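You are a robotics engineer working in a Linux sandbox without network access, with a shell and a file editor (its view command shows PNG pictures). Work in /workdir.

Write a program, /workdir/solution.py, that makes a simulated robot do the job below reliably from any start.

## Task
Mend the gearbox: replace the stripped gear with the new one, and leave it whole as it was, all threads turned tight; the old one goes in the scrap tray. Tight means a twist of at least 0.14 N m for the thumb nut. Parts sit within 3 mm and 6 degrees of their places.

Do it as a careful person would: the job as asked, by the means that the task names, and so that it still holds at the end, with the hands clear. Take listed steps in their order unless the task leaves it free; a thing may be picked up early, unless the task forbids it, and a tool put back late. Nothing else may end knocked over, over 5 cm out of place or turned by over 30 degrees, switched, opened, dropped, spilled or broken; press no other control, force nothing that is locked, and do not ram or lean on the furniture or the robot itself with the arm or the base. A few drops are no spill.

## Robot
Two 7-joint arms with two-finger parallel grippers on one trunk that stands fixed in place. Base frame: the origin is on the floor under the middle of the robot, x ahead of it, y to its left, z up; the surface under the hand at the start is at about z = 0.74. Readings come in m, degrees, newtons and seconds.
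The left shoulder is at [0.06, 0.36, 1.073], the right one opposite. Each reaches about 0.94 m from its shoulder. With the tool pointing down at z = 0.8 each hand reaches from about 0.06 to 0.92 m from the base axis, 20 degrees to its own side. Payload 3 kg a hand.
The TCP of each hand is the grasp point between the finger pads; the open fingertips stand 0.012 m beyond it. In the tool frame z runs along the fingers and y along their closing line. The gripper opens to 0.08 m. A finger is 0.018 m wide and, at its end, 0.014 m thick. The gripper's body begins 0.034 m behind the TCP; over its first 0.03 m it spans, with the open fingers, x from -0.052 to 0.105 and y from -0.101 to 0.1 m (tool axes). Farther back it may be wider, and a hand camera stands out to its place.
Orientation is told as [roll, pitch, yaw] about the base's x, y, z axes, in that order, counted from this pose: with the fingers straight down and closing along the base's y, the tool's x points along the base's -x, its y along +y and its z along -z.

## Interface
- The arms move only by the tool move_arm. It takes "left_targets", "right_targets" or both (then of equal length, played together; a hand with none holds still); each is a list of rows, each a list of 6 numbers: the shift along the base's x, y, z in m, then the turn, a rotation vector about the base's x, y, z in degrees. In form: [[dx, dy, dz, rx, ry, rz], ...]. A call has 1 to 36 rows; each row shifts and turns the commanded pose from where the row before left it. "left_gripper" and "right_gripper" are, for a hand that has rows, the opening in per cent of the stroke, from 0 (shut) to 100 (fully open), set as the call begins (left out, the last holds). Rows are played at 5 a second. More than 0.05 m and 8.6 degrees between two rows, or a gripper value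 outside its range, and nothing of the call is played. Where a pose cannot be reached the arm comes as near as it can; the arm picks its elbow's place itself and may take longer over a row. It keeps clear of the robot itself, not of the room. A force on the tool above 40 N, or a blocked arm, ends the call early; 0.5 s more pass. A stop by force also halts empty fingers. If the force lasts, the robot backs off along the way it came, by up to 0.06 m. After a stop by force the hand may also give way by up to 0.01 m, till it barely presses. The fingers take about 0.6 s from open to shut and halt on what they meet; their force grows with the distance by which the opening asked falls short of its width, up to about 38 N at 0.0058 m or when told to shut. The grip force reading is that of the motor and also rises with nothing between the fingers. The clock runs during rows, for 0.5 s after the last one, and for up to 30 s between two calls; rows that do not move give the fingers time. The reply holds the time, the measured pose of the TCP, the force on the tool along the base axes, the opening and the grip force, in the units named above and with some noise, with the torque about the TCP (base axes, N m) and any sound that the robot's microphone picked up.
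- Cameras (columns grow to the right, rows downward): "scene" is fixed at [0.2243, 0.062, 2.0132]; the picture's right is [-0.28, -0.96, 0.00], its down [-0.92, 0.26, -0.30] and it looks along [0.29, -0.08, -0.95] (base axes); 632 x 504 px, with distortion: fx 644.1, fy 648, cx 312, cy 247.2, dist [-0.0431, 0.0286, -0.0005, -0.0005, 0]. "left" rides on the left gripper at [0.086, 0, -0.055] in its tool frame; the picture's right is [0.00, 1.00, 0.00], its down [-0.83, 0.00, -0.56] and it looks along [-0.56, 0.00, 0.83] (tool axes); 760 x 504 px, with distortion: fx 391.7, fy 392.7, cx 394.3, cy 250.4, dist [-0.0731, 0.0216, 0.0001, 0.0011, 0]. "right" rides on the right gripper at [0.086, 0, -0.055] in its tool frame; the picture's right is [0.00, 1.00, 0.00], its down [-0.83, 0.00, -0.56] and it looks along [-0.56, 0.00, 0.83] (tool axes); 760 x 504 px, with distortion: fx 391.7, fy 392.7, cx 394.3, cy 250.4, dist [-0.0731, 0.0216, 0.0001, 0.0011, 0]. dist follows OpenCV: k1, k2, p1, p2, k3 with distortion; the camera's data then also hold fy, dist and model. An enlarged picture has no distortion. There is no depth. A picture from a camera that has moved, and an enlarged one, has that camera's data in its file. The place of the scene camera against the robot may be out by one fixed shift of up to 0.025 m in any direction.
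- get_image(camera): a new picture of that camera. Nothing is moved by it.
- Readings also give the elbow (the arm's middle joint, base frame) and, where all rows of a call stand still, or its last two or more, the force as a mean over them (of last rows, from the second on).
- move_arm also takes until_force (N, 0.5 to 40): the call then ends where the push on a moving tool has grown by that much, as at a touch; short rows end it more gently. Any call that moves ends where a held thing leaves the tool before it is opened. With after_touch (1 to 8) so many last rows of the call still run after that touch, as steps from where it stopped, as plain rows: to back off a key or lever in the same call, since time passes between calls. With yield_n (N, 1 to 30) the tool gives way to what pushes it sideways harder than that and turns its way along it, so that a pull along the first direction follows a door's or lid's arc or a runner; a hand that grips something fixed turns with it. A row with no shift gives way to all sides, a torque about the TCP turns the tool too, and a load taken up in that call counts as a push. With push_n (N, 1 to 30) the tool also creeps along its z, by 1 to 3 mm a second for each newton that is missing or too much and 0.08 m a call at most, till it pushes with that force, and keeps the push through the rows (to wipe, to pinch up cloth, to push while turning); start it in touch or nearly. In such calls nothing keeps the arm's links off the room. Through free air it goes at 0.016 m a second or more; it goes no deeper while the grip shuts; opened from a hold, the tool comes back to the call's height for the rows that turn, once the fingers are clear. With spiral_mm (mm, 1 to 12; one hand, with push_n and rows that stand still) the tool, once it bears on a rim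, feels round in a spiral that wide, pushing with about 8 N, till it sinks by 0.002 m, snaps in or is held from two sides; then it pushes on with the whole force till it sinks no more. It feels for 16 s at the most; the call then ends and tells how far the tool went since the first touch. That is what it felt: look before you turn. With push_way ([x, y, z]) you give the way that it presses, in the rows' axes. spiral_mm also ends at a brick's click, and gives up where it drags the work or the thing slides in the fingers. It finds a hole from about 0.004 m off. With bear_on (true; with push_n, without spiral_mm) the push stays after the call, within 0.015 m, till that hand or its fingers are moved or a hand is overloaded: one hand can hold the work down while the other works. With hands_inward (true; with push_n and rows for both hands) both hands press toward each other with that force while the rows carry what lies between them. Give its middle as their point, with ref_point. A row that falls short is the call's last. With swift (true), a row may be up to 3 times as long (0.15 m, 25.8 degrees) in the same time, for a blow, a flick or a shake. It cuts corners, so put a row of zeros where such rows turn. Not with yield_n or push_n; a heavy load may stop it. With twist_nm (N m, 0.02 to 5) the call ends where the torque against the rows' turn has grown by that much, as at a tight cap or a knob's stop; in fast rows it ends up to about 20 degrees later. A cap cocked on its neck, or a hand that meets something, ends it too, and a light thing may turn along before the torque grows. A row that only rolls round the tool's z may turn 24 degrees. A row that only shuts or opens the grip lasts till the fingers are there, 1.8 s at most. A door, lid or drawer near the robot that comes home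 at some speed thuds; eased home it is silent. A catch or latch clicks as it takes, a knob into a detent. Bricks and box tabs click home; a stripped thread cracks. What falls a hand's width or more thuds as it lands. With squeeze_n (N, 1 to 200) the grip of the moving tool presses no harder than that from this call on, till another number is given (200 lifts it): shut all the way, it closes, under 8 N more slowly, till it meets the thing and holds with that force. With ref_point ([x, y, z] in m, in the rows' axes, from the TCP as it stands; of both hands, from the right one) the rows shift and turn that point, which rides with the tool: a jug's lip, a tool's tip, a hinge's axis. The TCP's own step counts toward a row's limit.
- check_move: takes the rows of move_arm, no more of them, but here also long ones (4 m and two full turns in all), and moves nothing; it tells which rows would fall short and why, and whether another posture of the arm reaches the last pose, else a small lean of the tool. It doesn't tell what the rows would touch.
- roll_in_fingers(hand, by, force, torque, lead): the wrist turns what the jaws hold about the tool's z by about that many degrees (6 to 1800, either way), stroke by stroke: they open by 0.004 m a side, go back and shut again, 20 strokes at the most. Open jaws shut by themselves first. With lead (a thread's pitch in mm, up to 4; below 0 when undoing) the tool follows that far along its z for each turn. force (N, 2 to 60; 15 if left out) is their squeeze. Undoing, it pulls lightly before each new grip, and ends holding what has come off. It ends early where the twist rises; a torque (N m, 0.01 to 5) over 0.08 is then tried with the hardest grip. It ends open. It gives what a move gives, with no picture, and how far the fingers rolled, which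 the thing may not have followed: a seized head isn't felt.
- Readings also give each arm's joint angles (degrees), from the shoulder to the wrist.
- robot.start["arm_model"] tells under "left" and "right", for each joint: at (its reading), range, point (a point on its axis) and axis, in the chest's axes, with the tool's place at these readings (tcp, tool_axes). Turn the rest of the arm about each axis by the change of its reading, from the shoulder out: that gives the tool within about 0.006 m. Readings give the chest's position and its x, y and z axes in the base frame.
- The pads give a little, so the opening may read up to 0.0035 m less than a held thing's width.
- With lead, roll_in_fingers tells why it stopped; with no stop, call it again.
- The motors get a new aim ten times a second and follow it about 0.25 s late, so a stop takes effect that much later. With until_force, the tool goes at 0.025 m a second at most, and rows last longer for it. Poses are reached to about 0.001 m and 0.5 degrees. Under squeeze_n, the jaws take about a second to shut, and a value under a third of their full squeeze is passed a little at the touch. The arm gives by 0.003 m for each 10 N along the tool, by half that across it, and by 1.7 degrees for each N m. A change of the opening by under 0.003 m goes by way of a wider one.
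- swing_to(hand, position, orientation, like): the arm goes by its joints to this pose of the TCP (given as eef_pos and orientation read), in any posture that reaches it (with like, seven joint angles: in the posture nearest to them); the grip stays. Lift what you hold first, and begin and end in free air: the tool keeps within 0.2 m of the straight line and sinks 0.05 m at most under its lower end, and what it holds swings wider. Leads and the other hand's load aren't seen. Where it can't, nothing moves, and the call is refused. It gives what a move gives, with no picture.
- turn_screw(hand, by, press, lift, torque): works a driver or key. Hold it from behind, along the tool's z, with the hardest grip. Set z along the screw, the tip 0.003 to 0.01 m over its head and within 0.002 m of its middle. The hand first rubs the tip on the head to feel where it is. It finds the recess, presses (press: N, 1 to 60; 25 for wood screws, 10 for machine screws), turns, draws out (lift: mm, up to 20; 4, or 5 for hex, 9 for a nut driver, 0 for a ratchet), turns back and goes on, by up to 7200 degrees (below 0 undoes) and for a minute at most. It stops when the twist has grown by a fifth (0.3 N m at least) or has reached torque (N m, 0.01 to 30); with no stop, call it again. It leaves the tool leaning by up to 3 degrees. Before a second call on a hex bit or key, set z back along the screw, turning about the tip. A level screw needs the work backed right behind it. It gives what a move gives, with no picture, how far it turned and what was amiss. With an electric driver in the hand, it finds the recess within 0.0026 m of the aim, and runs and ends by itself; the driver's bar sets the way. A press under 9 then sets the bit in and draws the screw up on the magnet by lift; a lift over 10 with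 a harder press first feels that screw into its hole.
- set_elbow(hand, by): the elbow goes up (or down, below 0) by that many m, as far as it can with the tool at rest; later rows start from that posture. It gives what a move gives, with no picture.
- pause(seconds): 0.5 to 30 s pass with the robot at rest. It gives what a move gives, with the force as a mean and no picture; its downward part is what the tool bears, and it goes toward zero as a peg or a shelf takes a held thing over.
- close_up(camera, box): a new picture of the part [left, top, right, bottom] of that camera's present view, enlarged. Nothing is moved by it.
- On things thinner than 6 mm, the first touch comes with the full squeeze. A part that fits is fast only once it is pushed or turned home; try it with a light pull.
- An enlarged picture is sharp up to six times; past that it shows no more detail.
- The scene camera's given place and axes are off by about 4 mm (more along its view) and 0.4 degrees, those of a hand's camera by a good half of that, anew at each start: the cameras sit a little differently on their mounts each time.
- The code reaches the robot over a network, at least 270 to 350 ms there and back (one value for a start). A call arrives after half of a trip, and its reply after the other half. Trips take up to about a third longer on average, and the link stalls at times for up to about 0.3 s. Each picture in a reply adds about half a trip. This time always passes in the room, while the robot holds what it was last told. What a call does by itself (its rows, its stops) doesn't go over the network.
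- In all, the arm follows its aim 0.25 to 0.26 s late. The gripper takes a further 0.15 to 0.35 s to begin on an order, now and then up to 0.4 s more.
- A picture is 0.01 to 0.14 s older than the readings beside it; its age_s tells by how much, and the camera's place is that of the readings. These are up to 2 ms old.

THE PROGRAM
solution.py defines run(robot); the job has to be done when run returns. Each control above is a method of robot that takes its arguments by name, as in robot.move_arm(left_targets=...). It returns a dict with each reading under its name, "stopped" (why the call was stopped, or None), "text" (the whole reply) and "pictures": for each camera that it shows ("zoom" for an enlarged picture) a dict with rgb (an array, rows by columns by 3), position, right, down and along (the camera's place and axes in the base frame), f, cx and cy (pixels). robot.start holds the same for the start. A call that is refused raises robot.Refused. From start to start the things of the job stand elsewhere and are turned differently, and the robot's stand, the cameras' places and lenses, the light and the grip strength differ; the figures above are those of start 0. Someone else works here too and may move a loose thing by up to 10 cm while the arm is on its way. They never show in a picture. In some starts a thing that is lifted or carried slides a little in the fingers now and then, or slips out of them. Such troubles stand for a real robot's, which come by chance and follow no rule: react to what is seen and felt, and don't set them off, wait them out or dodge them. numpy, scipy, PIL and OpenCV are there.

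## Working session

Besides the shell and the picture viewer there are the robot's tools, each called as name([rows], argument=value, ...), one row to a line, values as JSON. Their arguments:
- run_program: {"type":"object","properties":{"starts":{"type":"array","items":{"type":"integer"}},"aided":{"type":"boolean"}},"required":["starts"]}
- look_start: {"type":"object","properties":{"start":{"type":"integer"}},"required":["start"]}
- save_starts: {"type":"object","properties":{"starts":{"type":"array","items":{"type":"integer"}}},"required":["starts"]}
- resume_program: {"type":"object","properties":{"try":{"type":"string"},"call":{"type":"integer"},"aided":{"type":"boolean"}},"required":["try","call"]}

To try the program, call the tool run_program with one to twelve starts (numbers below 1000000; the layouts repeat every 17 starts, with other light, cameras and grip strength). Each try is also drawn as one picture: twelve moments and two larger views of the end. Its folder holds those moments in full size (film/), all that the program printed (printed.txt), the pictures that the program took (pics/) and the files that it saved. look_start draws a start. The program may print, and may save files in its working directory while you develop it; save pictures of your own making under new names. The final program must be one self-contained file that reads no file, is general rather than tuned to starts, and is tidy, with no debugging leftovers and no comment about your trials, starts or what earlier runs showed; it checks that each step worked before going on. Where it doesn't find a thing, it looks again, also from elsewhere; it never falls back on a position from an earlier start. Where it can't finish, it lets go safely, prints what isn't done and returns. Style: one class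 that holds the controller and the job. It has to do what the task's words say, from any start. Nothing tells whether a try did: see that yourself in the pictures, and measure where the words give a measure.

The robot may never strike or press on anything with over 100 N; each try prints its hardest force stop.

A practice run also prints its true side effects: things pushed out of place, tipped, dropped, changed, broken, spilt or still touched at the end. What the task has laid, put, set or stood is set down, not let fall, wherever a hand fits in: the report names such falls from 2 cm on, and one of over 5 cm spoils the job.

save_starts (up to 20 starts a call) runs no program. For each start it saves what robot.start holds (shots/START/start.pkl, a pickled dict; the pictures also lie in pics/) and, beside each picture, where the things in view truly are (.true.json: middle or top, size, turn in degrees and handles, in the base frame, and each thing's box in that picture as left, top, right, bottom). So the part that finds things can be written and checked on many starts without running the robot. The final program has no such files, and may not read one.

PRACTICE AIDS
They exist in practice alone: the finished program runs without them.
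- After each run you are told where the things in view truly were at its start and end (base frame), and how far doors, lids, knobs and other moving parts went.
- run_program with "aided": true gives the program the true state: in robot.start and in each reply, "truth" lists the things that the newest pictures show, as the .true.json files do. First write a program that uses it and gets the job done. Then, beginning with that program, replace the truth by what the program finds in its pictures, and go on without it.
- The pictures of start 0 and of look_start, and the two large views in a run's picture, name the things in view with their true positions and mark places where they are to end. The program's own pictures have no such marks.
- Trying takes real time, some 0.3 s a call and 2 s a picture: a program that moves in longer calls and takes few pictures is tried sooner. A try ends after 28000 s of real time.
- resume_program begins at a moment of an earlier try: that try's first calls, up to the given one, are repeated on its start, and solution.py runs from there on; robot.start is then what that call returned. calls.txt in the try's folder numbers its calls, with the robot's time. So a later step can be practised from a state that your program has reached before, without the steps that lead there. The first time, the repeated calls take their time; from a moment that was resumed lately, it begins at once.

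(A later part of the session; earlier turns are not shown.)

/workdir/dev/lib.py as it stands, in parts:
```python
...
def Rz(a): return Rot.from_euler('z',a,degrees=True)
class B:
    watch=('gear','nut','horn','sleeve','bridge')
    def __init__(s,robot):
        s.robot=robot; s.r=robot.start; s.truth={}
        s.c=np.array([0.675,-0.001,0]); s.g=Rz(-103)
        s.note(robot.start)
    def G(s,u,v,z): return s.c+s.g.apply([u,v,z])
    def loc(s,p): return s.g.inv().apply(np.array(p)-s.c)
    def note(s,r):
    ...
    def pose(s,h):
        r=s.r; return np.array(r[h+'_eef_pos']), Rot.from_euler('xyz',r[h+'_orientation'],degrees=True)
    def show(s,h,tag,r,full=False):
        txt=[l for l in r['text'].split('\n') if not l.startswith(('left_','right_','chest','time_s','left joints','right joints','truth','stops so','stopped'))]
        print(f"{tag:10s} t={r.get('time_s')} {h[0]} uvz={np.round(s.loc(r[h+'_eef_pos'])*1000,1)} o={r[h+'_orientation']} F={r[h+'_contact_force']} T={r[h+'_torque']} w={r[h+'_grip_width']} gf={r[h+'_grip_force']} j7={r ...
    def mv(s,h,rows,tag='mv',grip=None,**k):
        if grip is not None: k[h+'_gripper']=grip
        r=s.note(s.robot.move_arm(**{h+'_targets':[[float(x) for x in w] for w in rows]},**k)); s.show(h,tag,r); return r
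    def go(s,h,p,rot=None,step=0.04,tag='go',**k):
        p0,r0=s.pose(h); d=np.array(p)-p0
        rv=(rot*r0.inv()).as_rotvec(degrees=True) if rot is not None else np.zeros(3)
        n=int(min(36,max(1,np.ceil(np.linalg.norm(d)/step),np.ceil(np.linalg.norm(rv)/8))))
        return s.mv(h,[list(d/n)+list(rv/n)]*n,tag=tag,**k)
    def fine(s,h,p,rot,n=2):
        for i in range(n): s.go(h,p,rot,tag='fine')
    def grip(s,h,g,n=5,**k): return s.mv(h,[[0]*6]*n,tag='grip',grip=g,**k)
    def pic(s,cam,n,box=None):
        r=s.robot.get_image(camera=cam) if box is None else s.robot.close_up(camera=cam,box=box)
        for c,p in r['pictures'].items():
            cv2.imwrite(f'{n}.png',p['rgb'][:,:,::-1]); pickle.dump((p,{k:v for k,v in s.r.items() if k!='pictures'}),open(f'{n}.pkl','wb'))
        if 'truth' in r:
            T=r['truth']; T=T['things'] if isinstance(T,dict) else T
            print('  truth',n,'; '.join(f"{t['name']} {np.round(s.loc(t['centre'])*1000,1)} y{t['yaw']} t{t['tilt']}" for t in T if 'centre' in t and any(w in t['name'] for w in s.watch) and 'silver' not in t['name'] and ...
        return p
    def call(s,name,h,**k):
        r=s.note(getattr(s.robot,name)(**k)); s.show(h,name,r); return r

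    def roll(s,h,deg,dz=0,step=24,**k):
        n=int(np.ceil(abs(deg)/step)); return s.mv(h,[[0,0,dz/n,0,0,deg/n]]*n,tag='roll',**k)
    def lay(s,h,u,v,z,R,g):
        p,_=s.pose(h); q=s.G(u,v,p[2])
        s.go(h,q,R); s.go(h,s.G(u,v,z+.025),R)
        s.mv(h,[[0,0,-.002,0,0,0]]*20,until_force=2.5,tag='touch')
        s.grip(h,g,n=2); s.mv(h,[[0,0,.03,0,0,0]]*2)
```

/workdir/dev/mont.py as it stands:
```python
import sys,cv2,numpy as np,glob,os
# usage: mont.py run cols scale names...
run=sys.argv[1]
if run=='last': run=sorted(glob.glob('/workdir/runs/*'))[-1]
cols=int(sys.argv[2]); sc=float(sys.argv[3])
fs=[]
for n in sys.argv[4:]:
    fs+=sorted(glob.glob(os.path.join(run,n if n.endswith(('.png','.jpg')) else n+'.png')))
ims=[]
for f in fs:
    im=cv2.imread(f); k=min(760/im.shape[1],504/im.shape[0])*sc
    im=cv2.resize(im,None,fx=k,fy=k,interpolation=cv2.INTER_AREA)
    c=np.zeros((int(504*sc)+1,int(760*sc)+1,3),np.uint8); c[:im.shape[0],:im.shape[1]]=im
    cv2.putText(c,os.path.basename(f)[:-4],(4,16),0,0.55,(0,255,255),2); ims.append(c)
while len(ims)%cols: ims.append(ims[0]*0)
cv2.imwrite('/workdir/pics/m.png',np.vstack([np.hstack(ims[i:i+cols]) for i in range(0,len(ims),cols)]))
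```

```bash
cd /workdir; d=$(ls -d runs/* | tail -1); echo $d; cat $d/printed.txt | cut -c1-260
```

```text
runs/005_start0
roll       t=254.8 r uvz=[ 91.9   0.1 871.1] o=[0.7, -0.5, 79.4] F=[-0.1, -0.4, -0.4] T=[0.02, 0.01, -0.01] w=0.0204 gf=30.2 j7=-46.9 
go         t=256.4 r uvz=[200.4 -91.5 870.6] o=[0.2, -0.1, 76.9] F=[1.2, 0.4, -1.6] T=[-0.01, 0.06, -0.02] w=0.0204 gf=29.7 j7=-49.5 
go         t=257.8 r uvz=[201.8 -90.1 773.7] o=[-0.2, 0.1, 76.9] F=[0.1, -0.5, -0.4] T=[0.04, -0.02, -0.02] w=0.0204 gf=30.1 j7=-42.5 
touch      t=260.8 r uvz=[200.9 -88.6 755.3] o=[-0.1, 0.2, 76.9] F=[-0.8, 0.6, 0.1] T=[-0.02, -0.04, -0.02] w=0.0204 gf=30.0 j7=-41.6 stopped in row 11 (right hand): the force on the tool changed by as much as was asked; the commanded pose now 
grip       t=262.4 r uvz=[200.8 -88.5 755.2] o=[-0.1, 0.1, 76.9] F=[-0.3, 0.0, -0.3] T=[0.0, 0.0, 0.0] w=0.0364 gf=0.1 j7=-41.6 
mv         t=263.6 r uvz=[199.5 -88.2 812.3] o=[-0.1, 0.2, 76.8] F=[0.2, 0.5, -0.3] T=[0.0, 0.03, 0.0] w=0.0364 gf=0.0 j7=-44.7 
  truth nutlaid thumb nut [-92.2  -0.8 822. ] y-103.0 t0; thumb nut [201.2 -89.  746. ] y-103.0 t0
go         t=265.9 r uvz=[299.9 -91.2 951.8] o=[-0.2, 0.0, 77.0] F=[0.2, 0.0, 0.0] T=[-0.01, -0.02, 0.05] w=0.0364 gf=0.1 j7=-67.4 
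go         t=269.3 l uvz=[-90.5  -2.1 901.1] o=[-0.3, 0.3, -103.1] F=[0.4, 0.0, 0.7] T=[-0.01, -0.02, 0.03] w=0.0339 gf=0.0 j7=-75.1 
go         t=270.5 l uvz=[-91.8   0.2 852.1] o=[0.3, -0.3, -102.9] F=[-0.2, 0.4, 1.1] T=[-0.02, 0.0, -0.02] w=0.0339 gf=0.1 j7=-74.8 
fine       t=271.5 l uvz=[-92.4  -0.1 828.9] o=[0.2, 0.2, -102.9] F=[-0.1, -0.8, 0.8] T=[0.02, -0.03, -0.02] w=0.0339 gf=0.0 j7=-74.3 
fine       t=272.5 l uvz=[-92.2   1.1 827.6] o=[0.1, 0.0, -102.9] F=[0.3, -0.4, 0.0] T=[0.0, -0.02, 0.01] w=0.0339 gf=0.0 j7=-74.3 
roll       t=274.9 l uvz=[-92.7   0.6 828.3] o=[-0.2, -0.3, 141.0] F=[-0.3, 1.4, 2.3] T=[-0.06, 0.03, -0.02] w=0.0337 gf=0.0 j7=-179.4 
grip       t=276.2 l uvz=[-92.4   0.2 828.2] o=[0.0, -0.2, 140.9] F=[-1.1, -0.8, 1.6] T=[-0.03, 0.04, 0.0] w=0.0254 gf=0.0 j7=-179.5 stopped in row 1 (left hand): the force on the tool passed its limit at 40 N (the readings are from after the 
roll       t=279.4 l uvz=[-91.8   0.4 829.4] o=[0.1, -0.4, 69.3] F=[-1.2, -0.3, 0.3] T=[0.01, -0.05, -0.02] w=0.0255 gf=0.0 j7=80.7 
pull       t=281.0 l uvz=[-92.6   0.8 831.4] o=[0.0, -0.2, 68.8] F=[-0.4, -0.1, 0.8] T=[-0.01, -0.01, 0.01] w=0.0255 gf=0.1 j7=80.1 
  truth u0 thumb nut [-92.2  -0.8 822. ] y-98.0 t0; thumb nut [201.2 -89.  746. ] y-103.0 t0
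mv         t=282.5 l uvz=[-92.5  -0.1 829.3] o=[0.0, -0.2, 68.8] F=[0.8, 0.2, -1.5] T=[-0.01, -0.01, 0.0] w=0.0255 gf=0.2 j7=80.1 
grip       t=283.9 l uvz=[-92.5  -0.1 829.4] o=[0.0, -0.2, 68.8] F=[-0.1, 0.3, -0.1] T=[0.02, -0.02, 0.03] w=0.0337 gf=0.0 j7=80.1 
roll       t=287.1 l uvz=[-91.1   0.6 829.8] o=[-0.2, -0.2, 140.4] F=[0.0, -0.8, 0.5] T=[0.02, -0.04, -0.01] w=0.0337 gf=0.2 j7=-179.7 
grip       t=288.9 l uvz=[-91.4   1.  829.6] o=[-0.1, -0.2, 140.9] F=[-0.3, 0.4, 0.0] T=[0.0, 0.0, -0.02] w=0.0209 gf=28.4 j7=-179.3 
roll       t=292.1 l uvz=[-90.8  -0.7 830. ] o=[0.2, 0.0, 69.2] F=[-7.1, 1.9, -0.1] T=[0.0, -0.02, -0.02] w=0.0209 gf=28.7 j7=80.6 
pull       t=293.6 l uvz=[-90.9  -0.8 830. ] o=[0.2, 0.1, 69.2] F=[-5.3, -1.8, -3.5] T=[-0.02, -0.08, 0.02] w=0.0209 gf=29.0 j7=80.5 
  truth u1 thumb nut [-92.2  -0.8 823. ] y-172.0 t0; thumb nut [201.2 -89.  746. ] y-103.0 t0
mv         t=295.1 l uvz=[-90.9  -0.8 830. ] o=[0.2, 0.0, 69.2] F=[-4.0, -0.3, -1.3] T=[-0.03, 0.08, 0.05] w=0.0209 gf=28.5 j7=80.5 
grip       t=296.8 l uvz=[-91.8   0.2 830.1] o=[0.2, -0.2, 68.8] F=[-0.5, -0.9, 0.2] T=[0.02, 0.01, -0.01] w=0.0341 gf=0.0 j7=80.3 
roll       t=300.1 l uvz=[-92.5   1.  831.1] o=[-0.2, -0.1, 140.6] F=[0.0, 0.5, -1.0] T=[-0.03, 0.03, -0.01] w=0.0341 gf=0.0 j7=-179.6 
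grip       t=301.9 l uvz=[-91.4   0.7 831.1] o=[-0.1, -0.1, 140.8] F=[-1.2, -3.0, 0.3] T=[-0.03, -0.05, 0.02] w=0.0212 gf=28.7 j7=-179.4 
roll       t=305.1 l uvz=[-90.7  -0.6 831.7] o=[0.1, -0.2, 69.1] F=[-8.5, -0.2, 0.6] T=[-0.12, -0.06, 0.02] w=0.0212 gf=28.2 j7=80.6 
pull       t=306.7 l uvz=[-90.7  -0.7 831.7] o=[0.0, -0.3, 69.1] F=[-7.2, -0.6, -2.5] T=[-0.11, -0.06, 0.06] w=0.0208 gf=28.6 j7=80.7 
  truth u2 thumb nut [-92.2  -0.8 823. ] y116.0 t0; thumb nut [201.2 -89.  746. ] y-103.0 t0
mv         t=308.2 l uvz=[-90.7  -0.6 831.7] o=[0.0, -0.3, 69.1] F=[-9.1, -1.2, 0.1] T=[-0.08, -0.02, 0.04] w=0.021 gf=28.7 j7=80.7 
grip       t=310.0 l uvz=[-90.7  -0.6 831.9] o=[0.0, -0.3, 69.3] F=[-0.3, -0.2, -0.5] T=[0.0, -0.01, -0.03] w=0.034 gf=0.0 j7=80.9 
roll       t=313.1 l uvz=[-91.6  -0.3 832.3] o=[-0.2, -0.3, 140.4] F=[-0.1, 0.3, 0.2] T=[0.05, -0.07, 0.01] w=0.034 gf=0.0 j7=-179.1 
grip       t=314.9 l uvz=[-91.9  -0.3 832.3] o=[-0.1, -0.3, 140.8] F=[0.1, -3.1, 0.3] T=[0.03, -0.01, 0.02] w=0.0209 gf=29.0 j7=-178.8 
roll       t=318.1 l uvz=[-91.6  -0.5 833. ] o=[0.0, 0.0, 69.3] F=[-5.6, -0.9, -0.8] T=[0.0, -0.05, 0.01] w=0.0211 gf=28.0 j7=81.2 
pull       t=319.8 l uvz=[-91.6  -0.5 833. ] o=[-0.1, 0.0, 69.2] F=[-3.6, -0.2, -3.7] T=[-0.05, -0.04, -0.01] w=0.0211 gf=28.8 j7=81.1 
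  truth u3 thumb nut [-92.2  -0.8 824. ] y43.0 t0; thumb nut [201.2 -89.  746. ] y-103.0 t0
mv         t=321.3 l uvz=[-91.6  -0.5 833. ] o=[-0.1, 0.0, 69.2] F=[-5.5, -0.8, -0.6] T=[-0.02, -0.02, 0.02] w=0.0211 gf=28.7 j7=81.0 
grip       t=323.4 l uvz=[-91.6  -0.5 833.1] o=[-0.1, 0.0, 69.1] F=[-0.8, -0.7, 0.4] T=[0.02, -0.02, 0.01] w=0.0337 gf=0.1 j7=81.0 
roll       t=326.6 l uvz=[-92.1   0.8 833.7] o=[-0.2, -0.1, 140.6] F=[0.0, -0.1, -0.6] T=[0.02, -0.05, 0.02] w=0.0337 gf=0.0 j7=-178.7 
grip       t=328.1 l uvz=[-91.7  -0.  832.6] o=[-0.1, -0.2, 140.8] F=[-1.0, -2.5, 0.2] T=[0.04, 0.0, -0.03] w=0.0208 gf=28.4 j7=-178.5 
roll       t=331.3 l uvz=[-91.6  -0.6 833.2] o=[0.1, -0.1, 69.3] F=[-4.3, -0.6, -1.0] T=[0.02, 0.0, 0.0] w=0.0207 gf=28.3 j7=81.6 
pull       t=332.9 l uvz=[-91.6  -0.6 833.2] o=[0.2, 0.0, 69.3] F=[-5.4, 0.1, -1.7] T=[-0.03, 0.0, 0.01] w=0.0207 gf=27.7 j7=81.6 
  truth u4 thumb nut [-92.2  -0.8 825. ] y-31.0 t0; thumb nut [201.2 -89.  746. ] y-103.0 t0
pull       t=335.0 l uvz=[-91.6  -0.6 833.3] o=[0.2, 0.0, 69.1] F=[-0.6, -1.4, -8.3] T=[-0.06, -0.02, 0.03] w=0.0207 gf=28.1 j7=81.5 
mv         t=336.0 l uvz=[-91.6  -0.6 833.2] o=[0.2, 0.0, 69.1] F=[-5.3, -1.0, -5.1] T=[-0.01, 0.03, 0.02] w=0.0207 gf=27.9 j7=81.5 
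mv         t=337.0 l uvz=[-91.6  -0.5 833.2] o=[0.3, 0.0, 69.1] F=[-7.4, -0.3, -0.2] T=[0.02, 0.05, 0.02] w=0.0207 gf=28.4 j7=81.5 
grip       t=339.2 l uvz=[-91.6  -0.5 833.4] o=[0.3, 0.0, 69.2] F=[0.3, 0.4, -0.2] T=[0.03, 0.01, 0.0] w=0.0338 gf=0.0 j7=81.6 
roll       t=342.4 l uvz=[-91.4   0.3 834.4] o=[-0.3, 0.0, 140.5] F=[-0.6, 0.0, 0.7] T=[-0.01, 0.0, 0.01] w=0.0338 gf=0.0 j7=-178.4 
grip       t=344.2 l uvz=[-91.5   0.6 834.4] o=[-0.3, -0.1, 141.0] F=[-0.1, 0.2, -0.1] T=[0.03, -0.05, -0.01] w=0.0209 gf=28.8 j7=-177.9 
roll       t=347.5 l uvz=[-90.4  -0.8 835.1] o=[0.1, 0.1, 69.1] F=[-2.6, -4.0, -3.0] T=[-0.04, 0.03, -0.02] w=0.0203 gf=27.0 j7=81.8 
pull       t=349.1 l uvz=[-90.4  -0.8 835.1] o=[0.2, 0.1, 69.1] F=[-1.9, -2.9, -7.0] T=[-0.07, -0.02, -0.04] w=0.0203 gf=27.7 j7=81.8 
  truth u5 thumb nut [-92.2  -0.8 825. ] y-110.0 t0; thumb nut [201.2 -89.  746. ] y-103.0 t0
mv         t=350.6 l uvz=[-90.4  -0.8 835.1] o=[0.2, 0.1, 69.1] F=[-4.2, -1.9, -1.8] T=[-0.05, 0.01, 0.03] w=0.0203 gf=27.6 j7=81.8 
grip       t=352.4 l uvz=[-90.5  -0.7 835.2] o=[0.1, 0.1, 69.3] F=[-0.6, 0.5, 0.1] T=[0.02, 0.0, 0.0] w=0.0335 gf=0.0 j7=82.0 
roll       t=355.6 l uvz=[-91.3  -0.2 835.6] o=[0.0, -0.1, 140.5] F=[0.1, -1.0, 0.3] T=[0.07, 0.0, 0.02] w=0.0335 gf=0.0 j7=-178.4 
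grip       t=357.2 l uvz=[-91.6  -0.3 835.2] o=[0.1, -0.2, 140.9] F=[0.2, -0.3, 0.3] T=[0.0, 0.01, -0.01] w=0.0204 gf=29.8 j7=-178.1 
roll       t=360.4 l uvz=[-91.9  -0.6 835.8] o=[0.3, -0.1, 69.4] F=[-7.6, 0.4, -3.5] T=[0.03, -0.09, 0.0] w=0.0204 gf=29.1 j7=82.3 
pull       t=361.9 l uvz=[-91.9  -0.6 835.8] o=[0.4, -0.1, 69.4] F=[-3.9, 1.1, -7.7] T=[-0.04, 0.0, -0.03] w=0.0204 gf=29.3 j7=82.3 
  truth u6 thumb nut [-92.2  -0.8 826. ] y178.0 t0; thumb nut [201.2 -89.  746. ] y-103.0 t0
mv         t=363.4 l uvz=[-91.9  -0.6 835.8] o=[0.4, -0.1, 69.4] F=[-6.1, 2.1, -3.4] T=[-0.02, 0.0, -0.01] w=0.0204 gf=29.3 j7=82.3 
grip       t=365.2 l uvz=[-91.9  -0.5 835.9] o=[0.4, -0.1, 69.5] F=[0.1, -0.6, -0.6] T=[0.01, -0.01, -0.01] w=0.0333 gf=0.1 j7=82.4 
roll       t=368.4 l uvz=[-92.1   0.1 837.6] o=[0.0, -0.1, 140.2] F=[0.4, 0.6, -0.3] T=[0.0, -0.02, 0.0] w=0.0333 gf=0.0 j7=-178.8 
grip       t=370.2 l uvz=[-91.8  -0.2 837.5] o=[0.2, -0.2, 140.7] F=[-3.7, -0.9, 0.5] T=[0.0, 0.05, 0.02] w=0.0205 gf=29.9 j7=-178.5 
roll       t=373.4 l uvz=[-91.7  -0.5 838.2] o=[0.0, 0.0, 69.3] F=[-4.3, -2.4, 1.3] T=[-0.02, 0.03, 0.0] w=0.0205 gf=29.8 j7=82.2 
pull       t=375.0 l uvz=[-91.7  -0.5 838.2] o=[0.1, 0.0, 69.3] F=[-4.1, -2.7, -3.0] T=[-0.02, -0.01, 0.02] w=0.0205 gf=29.6 j7=82.2 
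  truth u7 thumb nut [-92.2  -0.8 826. ] y106.0 t0; thumb nut [201.2 -89.  746. ] y-103.0 t0
mv         t=376.5 l uvz=[-91.7  -0.5 838.2] o=[0.1, 0.0, 69.3] F=[-5.2, -2.5, 0.4] T=[-0.05, 0.02, 0.03] w=0.0205 gf=30.1 j7=82.2 
grip       t=378.3 l uvz=[-91.8  -0.5 838.2] o=[0.1, 0.0, 69.5] F=[-0.1, -0.1, 0.4] T=[0.01, -0.03, 0.04] w=0.0336 gf=0.0 j7=82.5 
roll       t=381.5 l uvz=[-92.3   1.1 838. ] o=[0.0, -0.1, 140.5] F=[0.1, -0.7, -0.4] T=[0.09, 0.0, 0.01] w=0.0336 gf=0.0 j7=-178.4 
grip       t=383.2 l uvz=[-91.5   0.5 837.4] o=[-0.1, -0.1, 140.7] F=[0.3, -2.4, -0.1] T=[-0.01, -0.02, 0.06] w=0.0202 gf=29.9 j7=-178.1 
roll       t=386.4 l uvz=[-92.    0.5 841.2] o=[0.1, -0.1, 69.0] F=[-1.9, -0.9, 2.1] T=[-0.01, 0.06, 0.02] w=0.0202 gf=29.5 j7=82.2 
pull       t=388.0 l uvz=[-91.2   0.5 841.2] o=[0.1, -0.1, 68.9] F=[1.2, -0.6, 0.1] T=[0.01, -0.06, 0.03] w=0.0202 gf=29.2 j7=82.2 
  truth u8 thumb nut [-92.4   0.2 830. ] y34.0 t0; thumb nut [201.2 -89.  746. ] y-103.0 t0
pull       t=390.1 l uvz=[-91.2   0.9 842.7] o=[0.1, -0.1, 68.9] F=[-0.6, 0.0, -0.1] T=[0.01, -0.03, 0.01] w=0.0202 gf=29.4 j7=82.2 
mv         t=392.1 l uvz=[-92.4   0.1 873.1] o=[0.1, -0.2, 68.9] F=[0.5, -0.3, -0.5] T=[-0.04, 0.0, -0.01] w=0.0202 gf=29.8 j7=82.7 
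  truth n9 thumb nut [-93.4  -0.  862. ] y34.0 t0; thumb nut [201.2 -89.  746. ] y-103.0 t0
```

```bash
cd /workdir; python3 - <<'EOF'
s=open('dev/lib.py').read()
s=s.replace("class B:","LOG=open('log.txt','w')\ndef print(*a): LOG.write(' '.join(str(x) for x in a)+'\\n'); LOG.flush()\nclass B:",1)
s=s.replace('''f"{tag:10s} t={r.get('time_s')} {h[0]} uvz={np.round(s.loc(r[h+'_eef_pos'])*1000,1)} o={r[h+'_orientation']} F={r[h+'_contact_force']} T={r[h+'_torque']} w={r[h+'_grip_width']} gf={r[h+'_grip_force']} j7={r[h+'_joint angles'][6]} {str(r['stopped'] or '')[:110]}"''',
'''f"{tag} {r.get('time_s')} {h[0]} {np.round(s.loc(r[h+'_eef_pos'])*1000,1)} y{r[h+'_orientation'][2]} F{np.round(s.g.inv().apply(r[h+'_contact_force'])).astype(int)} T{r[h+'_torque'][2]} w{r[h+'_grip_width']*1000:.1f} {str(r['stopped'] or '').replace('the force on the tool','F').replace('stopped in ','')[:s.cut]}"''')
s=s.replace("    watch=","    cut=45\n    watch=")
open('dev/lib.py','w').write(s)
EOF
grep -n "def show" -A3 dev/lib.py | cut -c1-200
cat > dev/e.py <<'EOF'
def run(robot):
    b=B(robot); h='left'; R=Rz(77); L=Rz(-103); b.watch=('bridge',)
    b.roll(h,-172)
    b.lay(h,-.22,-.05,.752,L,42); b.pic(h,'nutlaid')
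    b.go(h,b.G(-.2,-.05,.9),L,grip=60)
    b.go(h,b.G(0,0,.9),L); b.pic(h,'br0')
    b.go(h,b.G(0,0,.84),L)
    b.go(h,b.G(0,0,.811),L,until_force=5); b.fine(h,b.G(0,0,.811),L,1)
    b.grip(h,0,n=1,squeeze_n=30); b.pic(h,'br1')
    for i in range(3): b.mv(h,[[0,0,.003,0,0,0]]*3,until_force=8)
    b.mv(h,[[0,0,.02,0,0,0]]*2); b.pic(h,'br2')
    b.lay(h,-.2,-.15,.75,L,60); b.pic(h,'br3')
    b.go(h,b.G(-.2,-.15,.9),L); b.pic(h,'br4')
    b.go(h,b.G(-.3,-.1,.95),L)
    h='right'; b.watch=('gear','sleeve')
    b.go(h,b.G(.0,0,.88),R,grip=100); b.pic(h,'g0'); b.pic(h,'g0z',[270,130,530,302])
    b.go(h,b.G(0,0,.88),Rz(-13)); b.go(h,b.G(0,-.06,.84),Rz(-13)*Rot.from_euler('y',-25,degrees=True)); b.pic(h,'g1'); b.pic(h,'g1z',[220,200,580,440])
    b.go(h,b.G(0,0,.88),Rz(-13)); b.go(h,b.G(.033,0,.87),R)
EOF
cat dev/lib.py dev/e.py > solution.py; tail -2 runs/005_start0/calls.txt
```

```text
21:    def show(s,h,tag,r,full=False):
22-        txt=[l for l in r['text'].split('\n') if not l.startswith(('left_','right_','chest','time_s','left joints','right joints','truth','stops so','stopped'))]
23-        print(f"{tag} {r.get('time_s')} {h[0]} {np.round(s.loc(r[h+'_eef_pos'])*1000,1)} y{r[h+'_orientation'][2]} F{np.round(s.g.inv().apply(r[h+'_contact_force'])).astype(int)} T{r[h+'_torque'][2
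24-    def mv(s,h,rows,tag='mv',grip=None,**k):
146 392.1 s move_arm
147 392.4 s get_image
```

resume_program(try="005_start0", call=147, aided=true)

```text
start 0: the program ran to its end; ended at 448 s after 38 calls; force stops 1, the hardest at 40 N; side effects: none; picture: runs/006_start0/film.png
truly, at the start (base frame, m): new gear middle [0.725, -0.149, 0.749], turned 80.0 degrees; blue gear middle [0.675, -0.001, 0.792], turned -103.0 degrees; output gear middle [0.668, -0.033, 0.81], turned -103.0 degrees; red bridge middle [0.675, -0.001, 0.81], turned -103.0 degrees; thumb nut middle [0.695, 0.089, 0.822], turned -103.0 degrees; thumb nut middle [0.655, -0.091, 0.822], turned -103.0 degrees; round horn middle [0.668, -0.033, 0.826], turned -103.0 degrees; stripped gear middle [0.682, 0.031, 0.781], turned -103.0 degrees; scrap tray top [0.531, 0.032, 0.744], turned 157.0 degrees; lithium cell middle [0.555, -0.375, 0.778], turned -103.0 degrees; lithium cell middle [0.516, -0.366, 0.778], turned -103.0 degrees; lithium cell middle [0.477, -0.357, 0.778], turned -103.0 degrees; lithium cell middle [0.544, -0.421, 0.778], turned -103.0 degrees; silver thumb nut middle [0.66, -0.387, 0.746], turned -103.0 degrees; lithium cell middle [0.438, -0.348, 0.778], turned -103.0 degrees; lithium cell middle [0.466, -0.404, 0.778], turned -103.0 degrees
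truly, at the end (base frame, m): new gear middle [0.725, -0.149, 0.749], turned 80.0 degrees; spacer sleeve middle [0.682, 0.031, 0.796], turned -103.0 degrees; blue gear middle [0.675, -0.001, 0.792], turned -103.0 degrees; output gear middle [0.667, -0.033, 0.81], turned -103.0 degrees; red bridge middle [0.574, 0.225, 0.746], turned -103.0 degrees; thumb nut middle [0.675, 0.224, 0.746], turned -139.0 degrees; thumb nut middle [0.543, -0.177, 0.746], turned -103.0 degrees; round horn middle [0.562, -0.098, 0.746], turned -105.0 degrees; stripped gear middle [0.682, 0.031, 0.781], turned -103.0 degrees; scrap tray top [0.531, 0.032, 0.744], turned 157.0 degrees; scrap tray middle [0.531, 0.032, 0.751], turned 157.0 degrees; radio module middle [0.632, 0.458, 0.761], turned -103.0 degrees; terminal plug middle [0.644, 0.511, 0.759], turned -103.0 degrees; gearbox leaflet middle [0.938, -0.164, 0.873], turned -107.0 degrees; motor driver module middle [0.716, 0.55, 0.76], turned 77.0 degrees; blue fuse middle [0.655, 0.563, 0.758], turned -103.0 degrees
```

```bash
cd /workdir; d=$(ls -d runs/* | tail -1); echo $d; cat $d/log.txt | cut -c1-330 | grep -v '^go'; python3 dev/mont.py last 3 0.8 br0 br1 br2 br4 g0 g0z g1 g1z nutlaid
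```

```text
runs/006_start0
roll 394.7 l [-93.3   1.5 873.6] y-102.8 F[1 0 0] T-0.03 w20.5 
touch 400.7 l [-220.2  -50.9  759.3] y-103.2 F[-1  0  1] T-0.03 w20.4 row 11 (left hand): F changed by as much as w
grip 402.3 l [-220.2  -50.9  759.3] y-103.2 F[ 1  0 -1] T-0.01 w34.1 
mv 403.5 l [-219.7  -50.3  817.7] y-103.2 F[ 0  0 -2] T-0.01 w34.1 
  truth nutlaid red bridge [  0.   0. 810.] y-103.0 t0
  truth br0 red bridge [  0.   0. 810.] y-103.0 t0
fine 412.0 l [ -0.5   0.1 810.2] y-102.9 F[ 1 -1  0] T-0.01 w48.2 
grip 413.8 l [ -1.3   0.2 810.5] y-103.4 F[-1 -1  0] T-0.02 w30.0 
  truth br1 red bridge [  0.   0. 810.] y-103.0 t0
mv 415.6 l [ -0.7  -0.3 819.5] y-103.4 F[ 0  0 -2] T0.02 w30.0 
mv 417.0 l [ -0.5   0.3 830.3] y-103.5 F[ 0 -2  0] T0.14 w30.0 
mv 418.4 l [ -0.8  -0.1 838.5] y-103.5 F[ 0  0 -1] T0.03 w30.0 
mv 419.6 l [ -1.4  -0.9 876.5] y-103.4 F[ 0  0 -3] T0.0 w30.0 
  truth br2 red bridge [ -0.7  -1.2 876. ] y-103.0 t1
touch 427.0 l [-198.6 -147.1  752.2] y-103.0 F[0 0 0] T0.0 w30.0 row 12 (left hand): F changed by as much as w
grip 428.6 l [-198.7 -147.2  752.3] y-103.0 F[0 1 0] T0.0 w48.0 
mv 429.9 l [-198.8 -146.4  811.3] y-102.9 F[ 1 -1  0] T0.01 w48.0 
  truth br3 red bridge [-197.5 -149.3  746. ] y-103.0 t0
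  truth br4 red bridge [-197.5 -149.3  746. ] y-103.0 t0
  truth g0 new gear [133.  82. 749.] y80.0 t0; spacer sleeve [-32.8  -0.4 796. ] y-103.0 t0; blue gear [  0.   0. 792.] y-103.0 t0; output gear [ 33.   -0.6 810. ] y-103.0 t0; stripped gear [-32.8  -0.4 781. ] y-103.0 t0
  truth g0z new gear [133.  82. 749.] y80.0 t0; spacer sleeve [-32.8  -0.4 796. ] y-103.0 t0; blue gear [  0.   0. 792.] y-103.0 t0; output gear [ 33.   -0.6 810. ] y-103.0 t0; stripped gear [-32.8  -0.4 781. ] y-103.0 t0
  truth g1 new gear [133.  82. 749.] y80.0 t0; spacer sleeve [-32.8  -0.4 796. ] y-103.0 t0; blue gear [  0.   0. 792.] y-103.0 t0; output gear [ 33.   -0.6 810. ] y-103.0 t0; stripped gear [-32.8  -0.4 781. ] y-103.0 t0
  truth g1z new gear [133.  82. 749.] y80.0 t0; spacer sleeve [-32.8  -0.4 796. ] y-103.0 t0; blue gear [  0.   0. 792.] y-103.0 t0; output gear [ 33.   -0.6 810. ] y-103.0 t0; stripped gear [-32.8  -0.4 781. ] y-103.0 t0
```

View /workdir/pics/m.png

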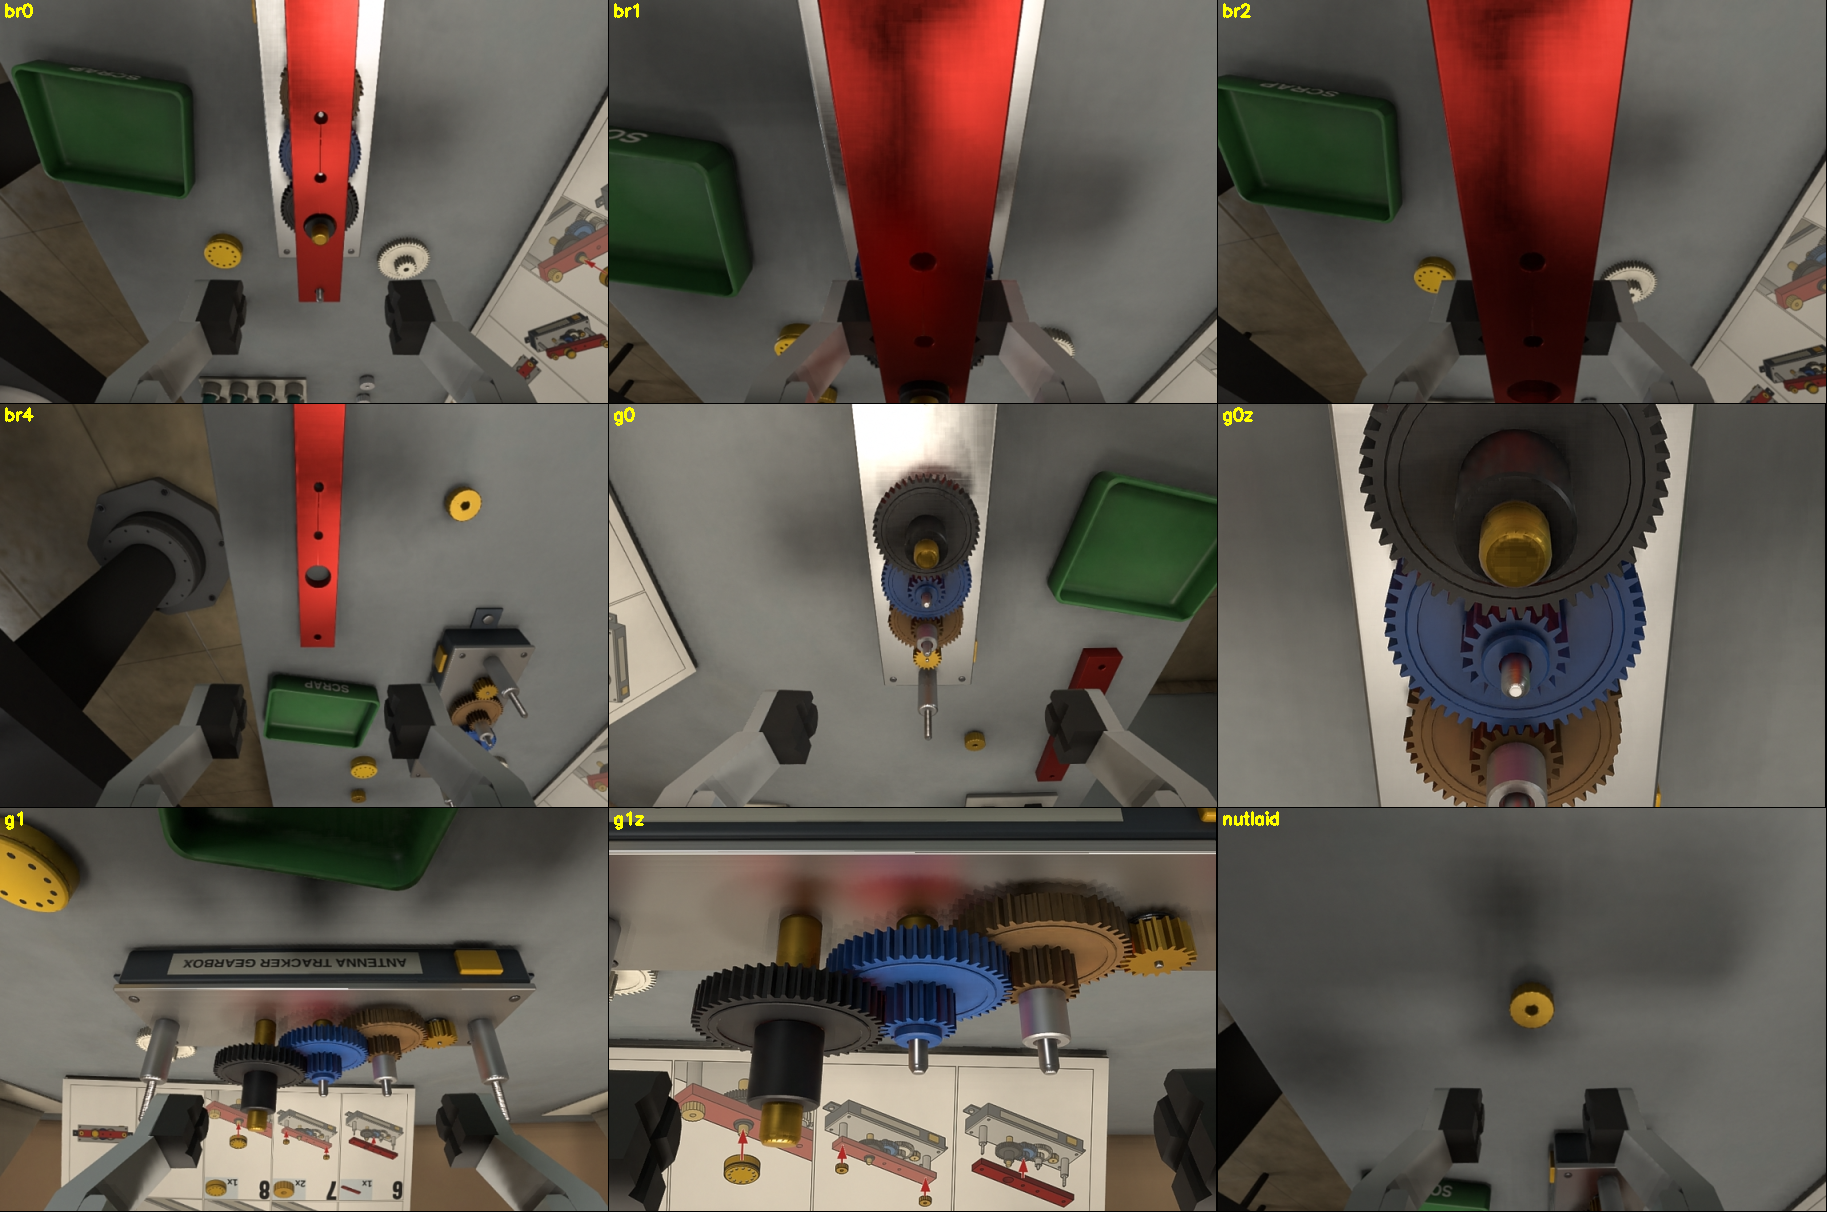

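```bash
cd /workdir; grep -n "limit" runs/006_start0/log.txt; tail -1 runs/006_start0/calls.txt; cat > dev/e.py <<'EOF'
def take(b,h,u,z,R,g,name,sq=25):
    b.go(h,b.G(u,0,.87),R,grip=g)
    b.go(h,b.G(u,0,z+.02),R); b.go(h,b.G(u,0,z),R,until_force=5); b.fine(h,b.G(u,0,z),R,1)
    b.grip(h,0,n=1,squeeze_n=sq); b.pic(h,name+'1')
    for i in range(2): b.mv(h,[[0,0,.004,0,0,0]]*4,until_force=8)
    b.go(h,b.G(u,0,.87),R); b.pic(h,name+'2')
def run(robot):
    b=B(robot); h='right'; R=Rz(77); L=Rz(-103); b.watch=('output',)
    take(b,h,.033,.8155,R,45,'out')
    b.lay(h,.22,0,.76,R,45); b.pic(h,'out3'); b.go(h,b.G(.2,0,.87),R)
    b.watch=('blue g',)
    take(b,h,0,.8035,R,45,'blue')
    b.lay(h,.21,-.165,.757,R,45); b.pic(h,'blue3'); b.go(h,b.G(.21,-.165,.87),R)
    b.watch=('sleeve',)
    take(b,h,-.0335,.8035,R,35,'sl')
    b.lay(h,.29,-.08,.75,R,35); b.pic(h,'sl3'); b.go(h,b.G(.29,-.08,.87),R)
    b.watch=('stripped',)
    take(b,h,-.0335,.7935,R,45,'st')
    b.go(h,b.G(0,-.148,.87),R); b.go(h,b.G(0,-.148,.87),Rz(-13))
    b.lay(h,0,-.148,.76,Rz(-13),45); b.pic(h,'st3'); b.go(h,b.G(0,-.148,.87),Rz(-13))
    b.go(h,b.G(0,-.06,.84),Rz(-13)*Rot.from_euler('y',-25,degrees=True),grip=100); b.pic(h,'g1'); b.pic(h,'g1z',[220,200,580,440])
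    b.go(h,b.G(0,0,.88),Rz(-13)); b.go(h,b.G(-.033,0,.87),R); b.pic(h,'g2')
EOF
cat dev/lib.py dev/e.py > solution.py
```

```text
185 448.0 s move_arm
```

resume_program(try="006_start0", call=185, aided=true)

```text
start 0: the program ran to its end; ended at 556 s after 76 calls; force stops 0; side effects: none; picture: runs/007_start0/film.png
truly, at the start (base frame, m): new gear middle [0.725, -0.149, 0.749], turned 80.0 degrees; blue gear middle [0.675, -0.001, 0.792], turned -103.0 degrees; output gear middle [0.668, -0.033, 0.81], turned -103.0 degrees; red bridge middle [0.675, -0.001, 0.81], turned -103.0 degrees; thumb nut middle [0.695, 0.089, 0.822], turned -103.0 degrees; thumb nut middle [0.655, -0.091, 0.822], turned -103.0 degrees; round horn middle [0.668, -0.033, 0.826], turned -103.0 degrees; stripped gear middle [0.682, 0.031, 0.781], turned -103.0 degrees; scrap tray top [0.531, 0.032, 0.744], turned 157.0 degrees; lithium cell middle [0.555, -0.375, 0.778], turned -103.0 degrees; lithium cell middle [0.516, -0.366, 0.778], turned -103.0 degrees; lithium cell middle [0.477, -0.357, 0.778], turned -103.0 degrees; lithium cell middle [0.544, -0.421, 0.778], turned -103.0 degrees; silver thumb nut middle [0.66, -0.387, 0.746], turned -103.0 degrees; lithium cell middle [0.438, -0.348, 0.778], turned -103.0 degrees; lithium cell middle [0.466, -0.404, 0.778], turned -103.0 degrees
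truly, at the end (base frame, m): new gear middle [0.725, -0.149, 0.749], turned 80.0 degrees; blue gear middle [0.465, -0.169, 0.75], turned -108.0 degrees; red bridge middle [0.576, 0.225, 0.746], turned -101.0 degrees; thumb nut middle [0.675, 0.224, 0.746], turned -139.0 degrees; thumb nut middle [0.543, -0.177, 0.746], turned -103.0 degrees; round horn middle [0.562, -0.098, 0.746], turned -105.0 degrees; stripped gear middle [0.531, 0.032, 0.753], turned 167.0 degrees; scrap tray top [0.531, 0.032, 0.744], turned 157.0 degrees; scrap tray middle [0.531, 0.032, 0.751], turned 157.0 degrees; red fuse middle [0.68, 0.392, 0.758], turned -13.0 degrees; motor driver module middle [0.62, 0.405, 0.76], turned -13.0 degrees; radio module middle [0.632, 0.458, 0.761], turned -103.0 degrees; terminal plug middle [0.644, 0.511, 0.759], turned -103.0 degrees; motor driver module middle [0.716, 0.55, 0.76], turned 77.0 degrees; blue fuse middle [0.655, 0.563, 0.758], turned -103.0 degrees; gearbox leaflet middle [0.938, -0.164, 0.873], turned -107.0 degrees
```

```bash
cd /workdir; d=$(ls -d runs/* | tail -1); echo $d; cat $d/log.txt | cut -c1-130 | grep -v '^go.* $'; python3 dev/mont.py last 4 0.6 out2 out3 blue2 blue3 sl2 sl3 st2 st3 g1z g2 st1 sl1
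```

```text
runs/007_start0
fine 453.6 r [ 33.6   0.1 814.3] y76.7 F[ 0  0 -1] T-0.01 w36.2 
grip 455.6 r [ 32.8  -0.2 814.4] y76.7 F[0 0 0] T-0.03 w16.8 
  truth out1 output gear [ 33.   -0.6 810. ] y-103.0 t0
mv 457.7 r [ 32.4  -0.3 829.6] y76.6 F[ 1  2 -1] T0.01 w16.8 
mv 459.3 r [ 31.6  -0.1 847.5] y76.7 F[ 0  1 -1] T0.02 w16.8 
  truth out2 output gear [ 34.9  -0.1 850. ] y-103.0 t1
touch 465.9 r [220.3  -0.3 776.3] y76.9 F[0 0 0] T0.03 w16.4 row 6 (right hand): F changed by as much as w
grip 467.3 r [220.3  -0.2 776.3] y76.9 F[0 0 0] T0.02 w36.5 
mv 468.5 r [219.1   1.3 835.3] y76.9 F[1 0 0] T0.0 w36.5 
  truth out3 output gear [220.7  -0.4 758. ] y-103.0 t0
fine 475.6 r [ -1.3   0.7 803.1] y76.8 F[ 0 -1  0] T0.05 w36.5 
grip 477.4 r [ -1.1   0.2 803.1] y76.8 F[0 0 0] T-0.03 w17.1 
  truth blue1 blue gear [  0.   0. 793.] y-104.0 t0
mv 479.5 r [ -1.5  -0.1 819.4] y76.8 F[2 0 0] T0.05 w17.0 
mv 481.0 r [ -2.2   0.9 834. ] y76.8 F[0 0 0] T-0.01 w17.0 
  truth blue2 blue gear [  0.   0. 859.] y-104.0 t0
touch 490.8 r [ 209.8 -166.7  761.3] y77.2 F[0 0 0] T0.01 w17.0 row 12 (right hand): F changed by as much as 
grip 492.4 r [ 209.7 -166.6  761.2] y77.2 F[0 0 0] T-0.02 w35.7 
mv 493.6 r [ 208.3 -166.3  822.7] y77.1 F[0 1 0] T0.0 w35.7 
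  truth blue3 blue gear [ 210.9 -166.8  750. ] y-108.0 t0
fine 502.2 r [-32.9   0.4 803.3] y77.0 F[ 0  0 -1] T0.0 w28.0 
grip 503.9 r [-32.8   0.1 803.4] y76.6 F[ 1 -3  0] T-0.03 w11.5 
  truth sl1 spacer sleeve [-33.    0.6 797. ] y-103.0 t0
mv 506.1 r [-32.4   0.1 819.4] y76.6 F[-2 -3 -2] T0.01 w11.5 
mv 507.6 r [-30.6   0.7 835.1] y76.5 F[0 1 0] T-0.02 w11.5 
  truth sl2 spacer sleeve [-32.8  -0.4 865. ] y-102.0 t0
touch 515.7 r [289.3 -78.8 761.7] y77.0 F[0 0 1] T-0.02 w11.5 row 9 (right hand): F changed by as much as w
grip 517.3 r [289.6 -78.9 761.6] y77.0 F[-1 -1  0] T0.0 w28.1 
mv 518.7 r [290.5 -81.3 822.9] y77.0 F[ 0 -1  0] T-0.02 w28.1 
  truth sl3 spacer sleeve [289.2 -79.  746. ] y-102.0 t0
fine 526.8 r [-33.    0.5 792.9] y77.0 F[ 0 -1  1] T-0.01 w35.6 
grip 528.5 r [-32.9  -0.2 793. ] y77.0 F[0 0 0] T-0.02 w17.0 
  truth st1 stripped gear [-32.8  -0.4 781. ] y-103.0 t0
mv 530.6 r [-33.1   0.2 807.9] y77.0 F[ 0 -1  1] T0.03 w17.0 
mv 532.2 r [-32.5  -0.4 824.7] y76.9 F[-3  1 -1] T0.02 w17.0 
  truth st2 stripped gear [-32.2   1.8 857. ] y-103.0 t1
touch 544.2 r [   0.4 -148.   765.1] y-13.1 F[1 0 0] T0.01 w16.9 row 11 (right hand): F changed by as much as 
grip 545.6 r [   0.4 -148.   765.1] y-13.1 F[0 0 0] T0.02 w35.9 
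mv 546.8 r [  -1.7 -149.1  826. ] y-13.1 F[0 0 0] T0.01 w35.9 
  truth st3 stripped gear [   0.2 -147.7  753. ] y167.0 t0
  truth g1 stripped gear [   0.2 -147.7  753. ] y167.0 t0
  truth g1z stripped gear [   0.2 -147.7  753. ] y167.0 t0
  truth g2 stripped gear [   0.2 -147.7  753. ] y167.0 t0
```

View /workdir/pics/m.png

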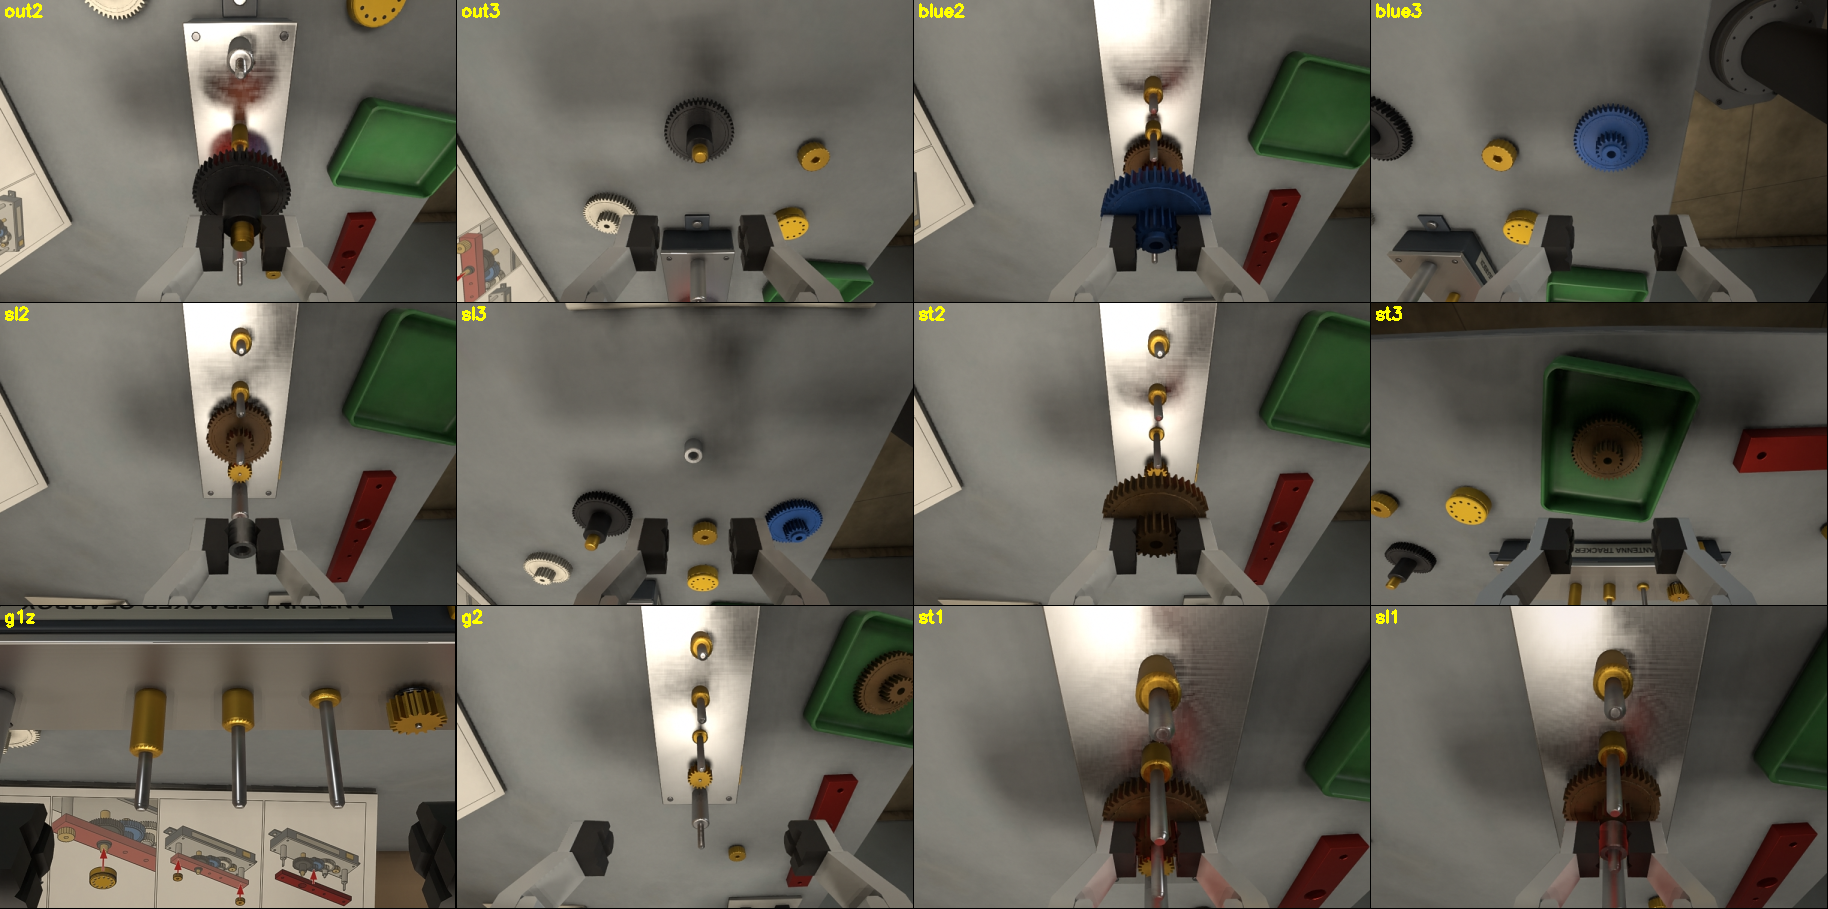

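```bash
cd /workdir; tail -1 runs/007_start0/calls.txt; cat > dev/e.py <<'EOF'
def run(robot):
    b=B(robot); h='right'; R=Rz(77); L=Rz(-103); b.watch=('new g',)
    b.go(h,b.G(.16,-.1,.95),Rz(-13))
    b.go('left',b.G(-.2,-.1,1.0),L,grip=100); b.pic('left','hand0')
    b.go('left',b.G(-.12,-.1,.98),L*Rot.from_euler('y',-45,degrees=True)); b.pic('left','hand1')
    b.go(h,b.G(.16,-.1,.95),R); b.pic('left','hand2')
    b.go('left',b.G(-.3,-.1,.98),L)
    Q=Rz(130)
    b.go(h,b.G(.133,.082,.87),Q,grip=45); b.pic(h,'new0')
    b.go(h,b.G(.133,.082,.84),Q); b.go(h,b.G(.133,.082,.7615),Q,until_force=4); b.fine(h,b.G(.133,.082,.7615),Q,1)
    b.grip(h,0,n=1,squeeze_n=25); b.pic(h,'new1')
    b.go(h,b.G(.133,.082,.87),Q); b.go(h,b.G(-.0335,0,.87),R); b.pic(h,'new2')
    for du,dv in ((0,0),(.0015,0),(-.0015,0),(0,.0015),(0,-.0015),(.003,0),(0,.003)):
        print('offset',du,dv)
        p=b.G(-.0335+du,dv,.838); b.go(h,p+[0,0,.005],R); b.fine(h,p,R,2)
        r=b.mv(h,[[0,0,-.003,0,0,0]]*17,until_force=6,tag='down')
        b.call('pause',h,seconds=.6)
        b.pic(h,'x')
        if r[h+'_eef_pos'][2]>.82:
            r=b.mv(h,[[0]*6]*3,push_n=8,spiral_mm=4,tag='spiral'); print(r['stopped'])
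        p,_=b.pose(h); b.go(h,[p[0],p[1],.85],R)
EOF
cat dev/lib.py dev/e.py > solution.py
```

```text
261 556.1 s get_image
```

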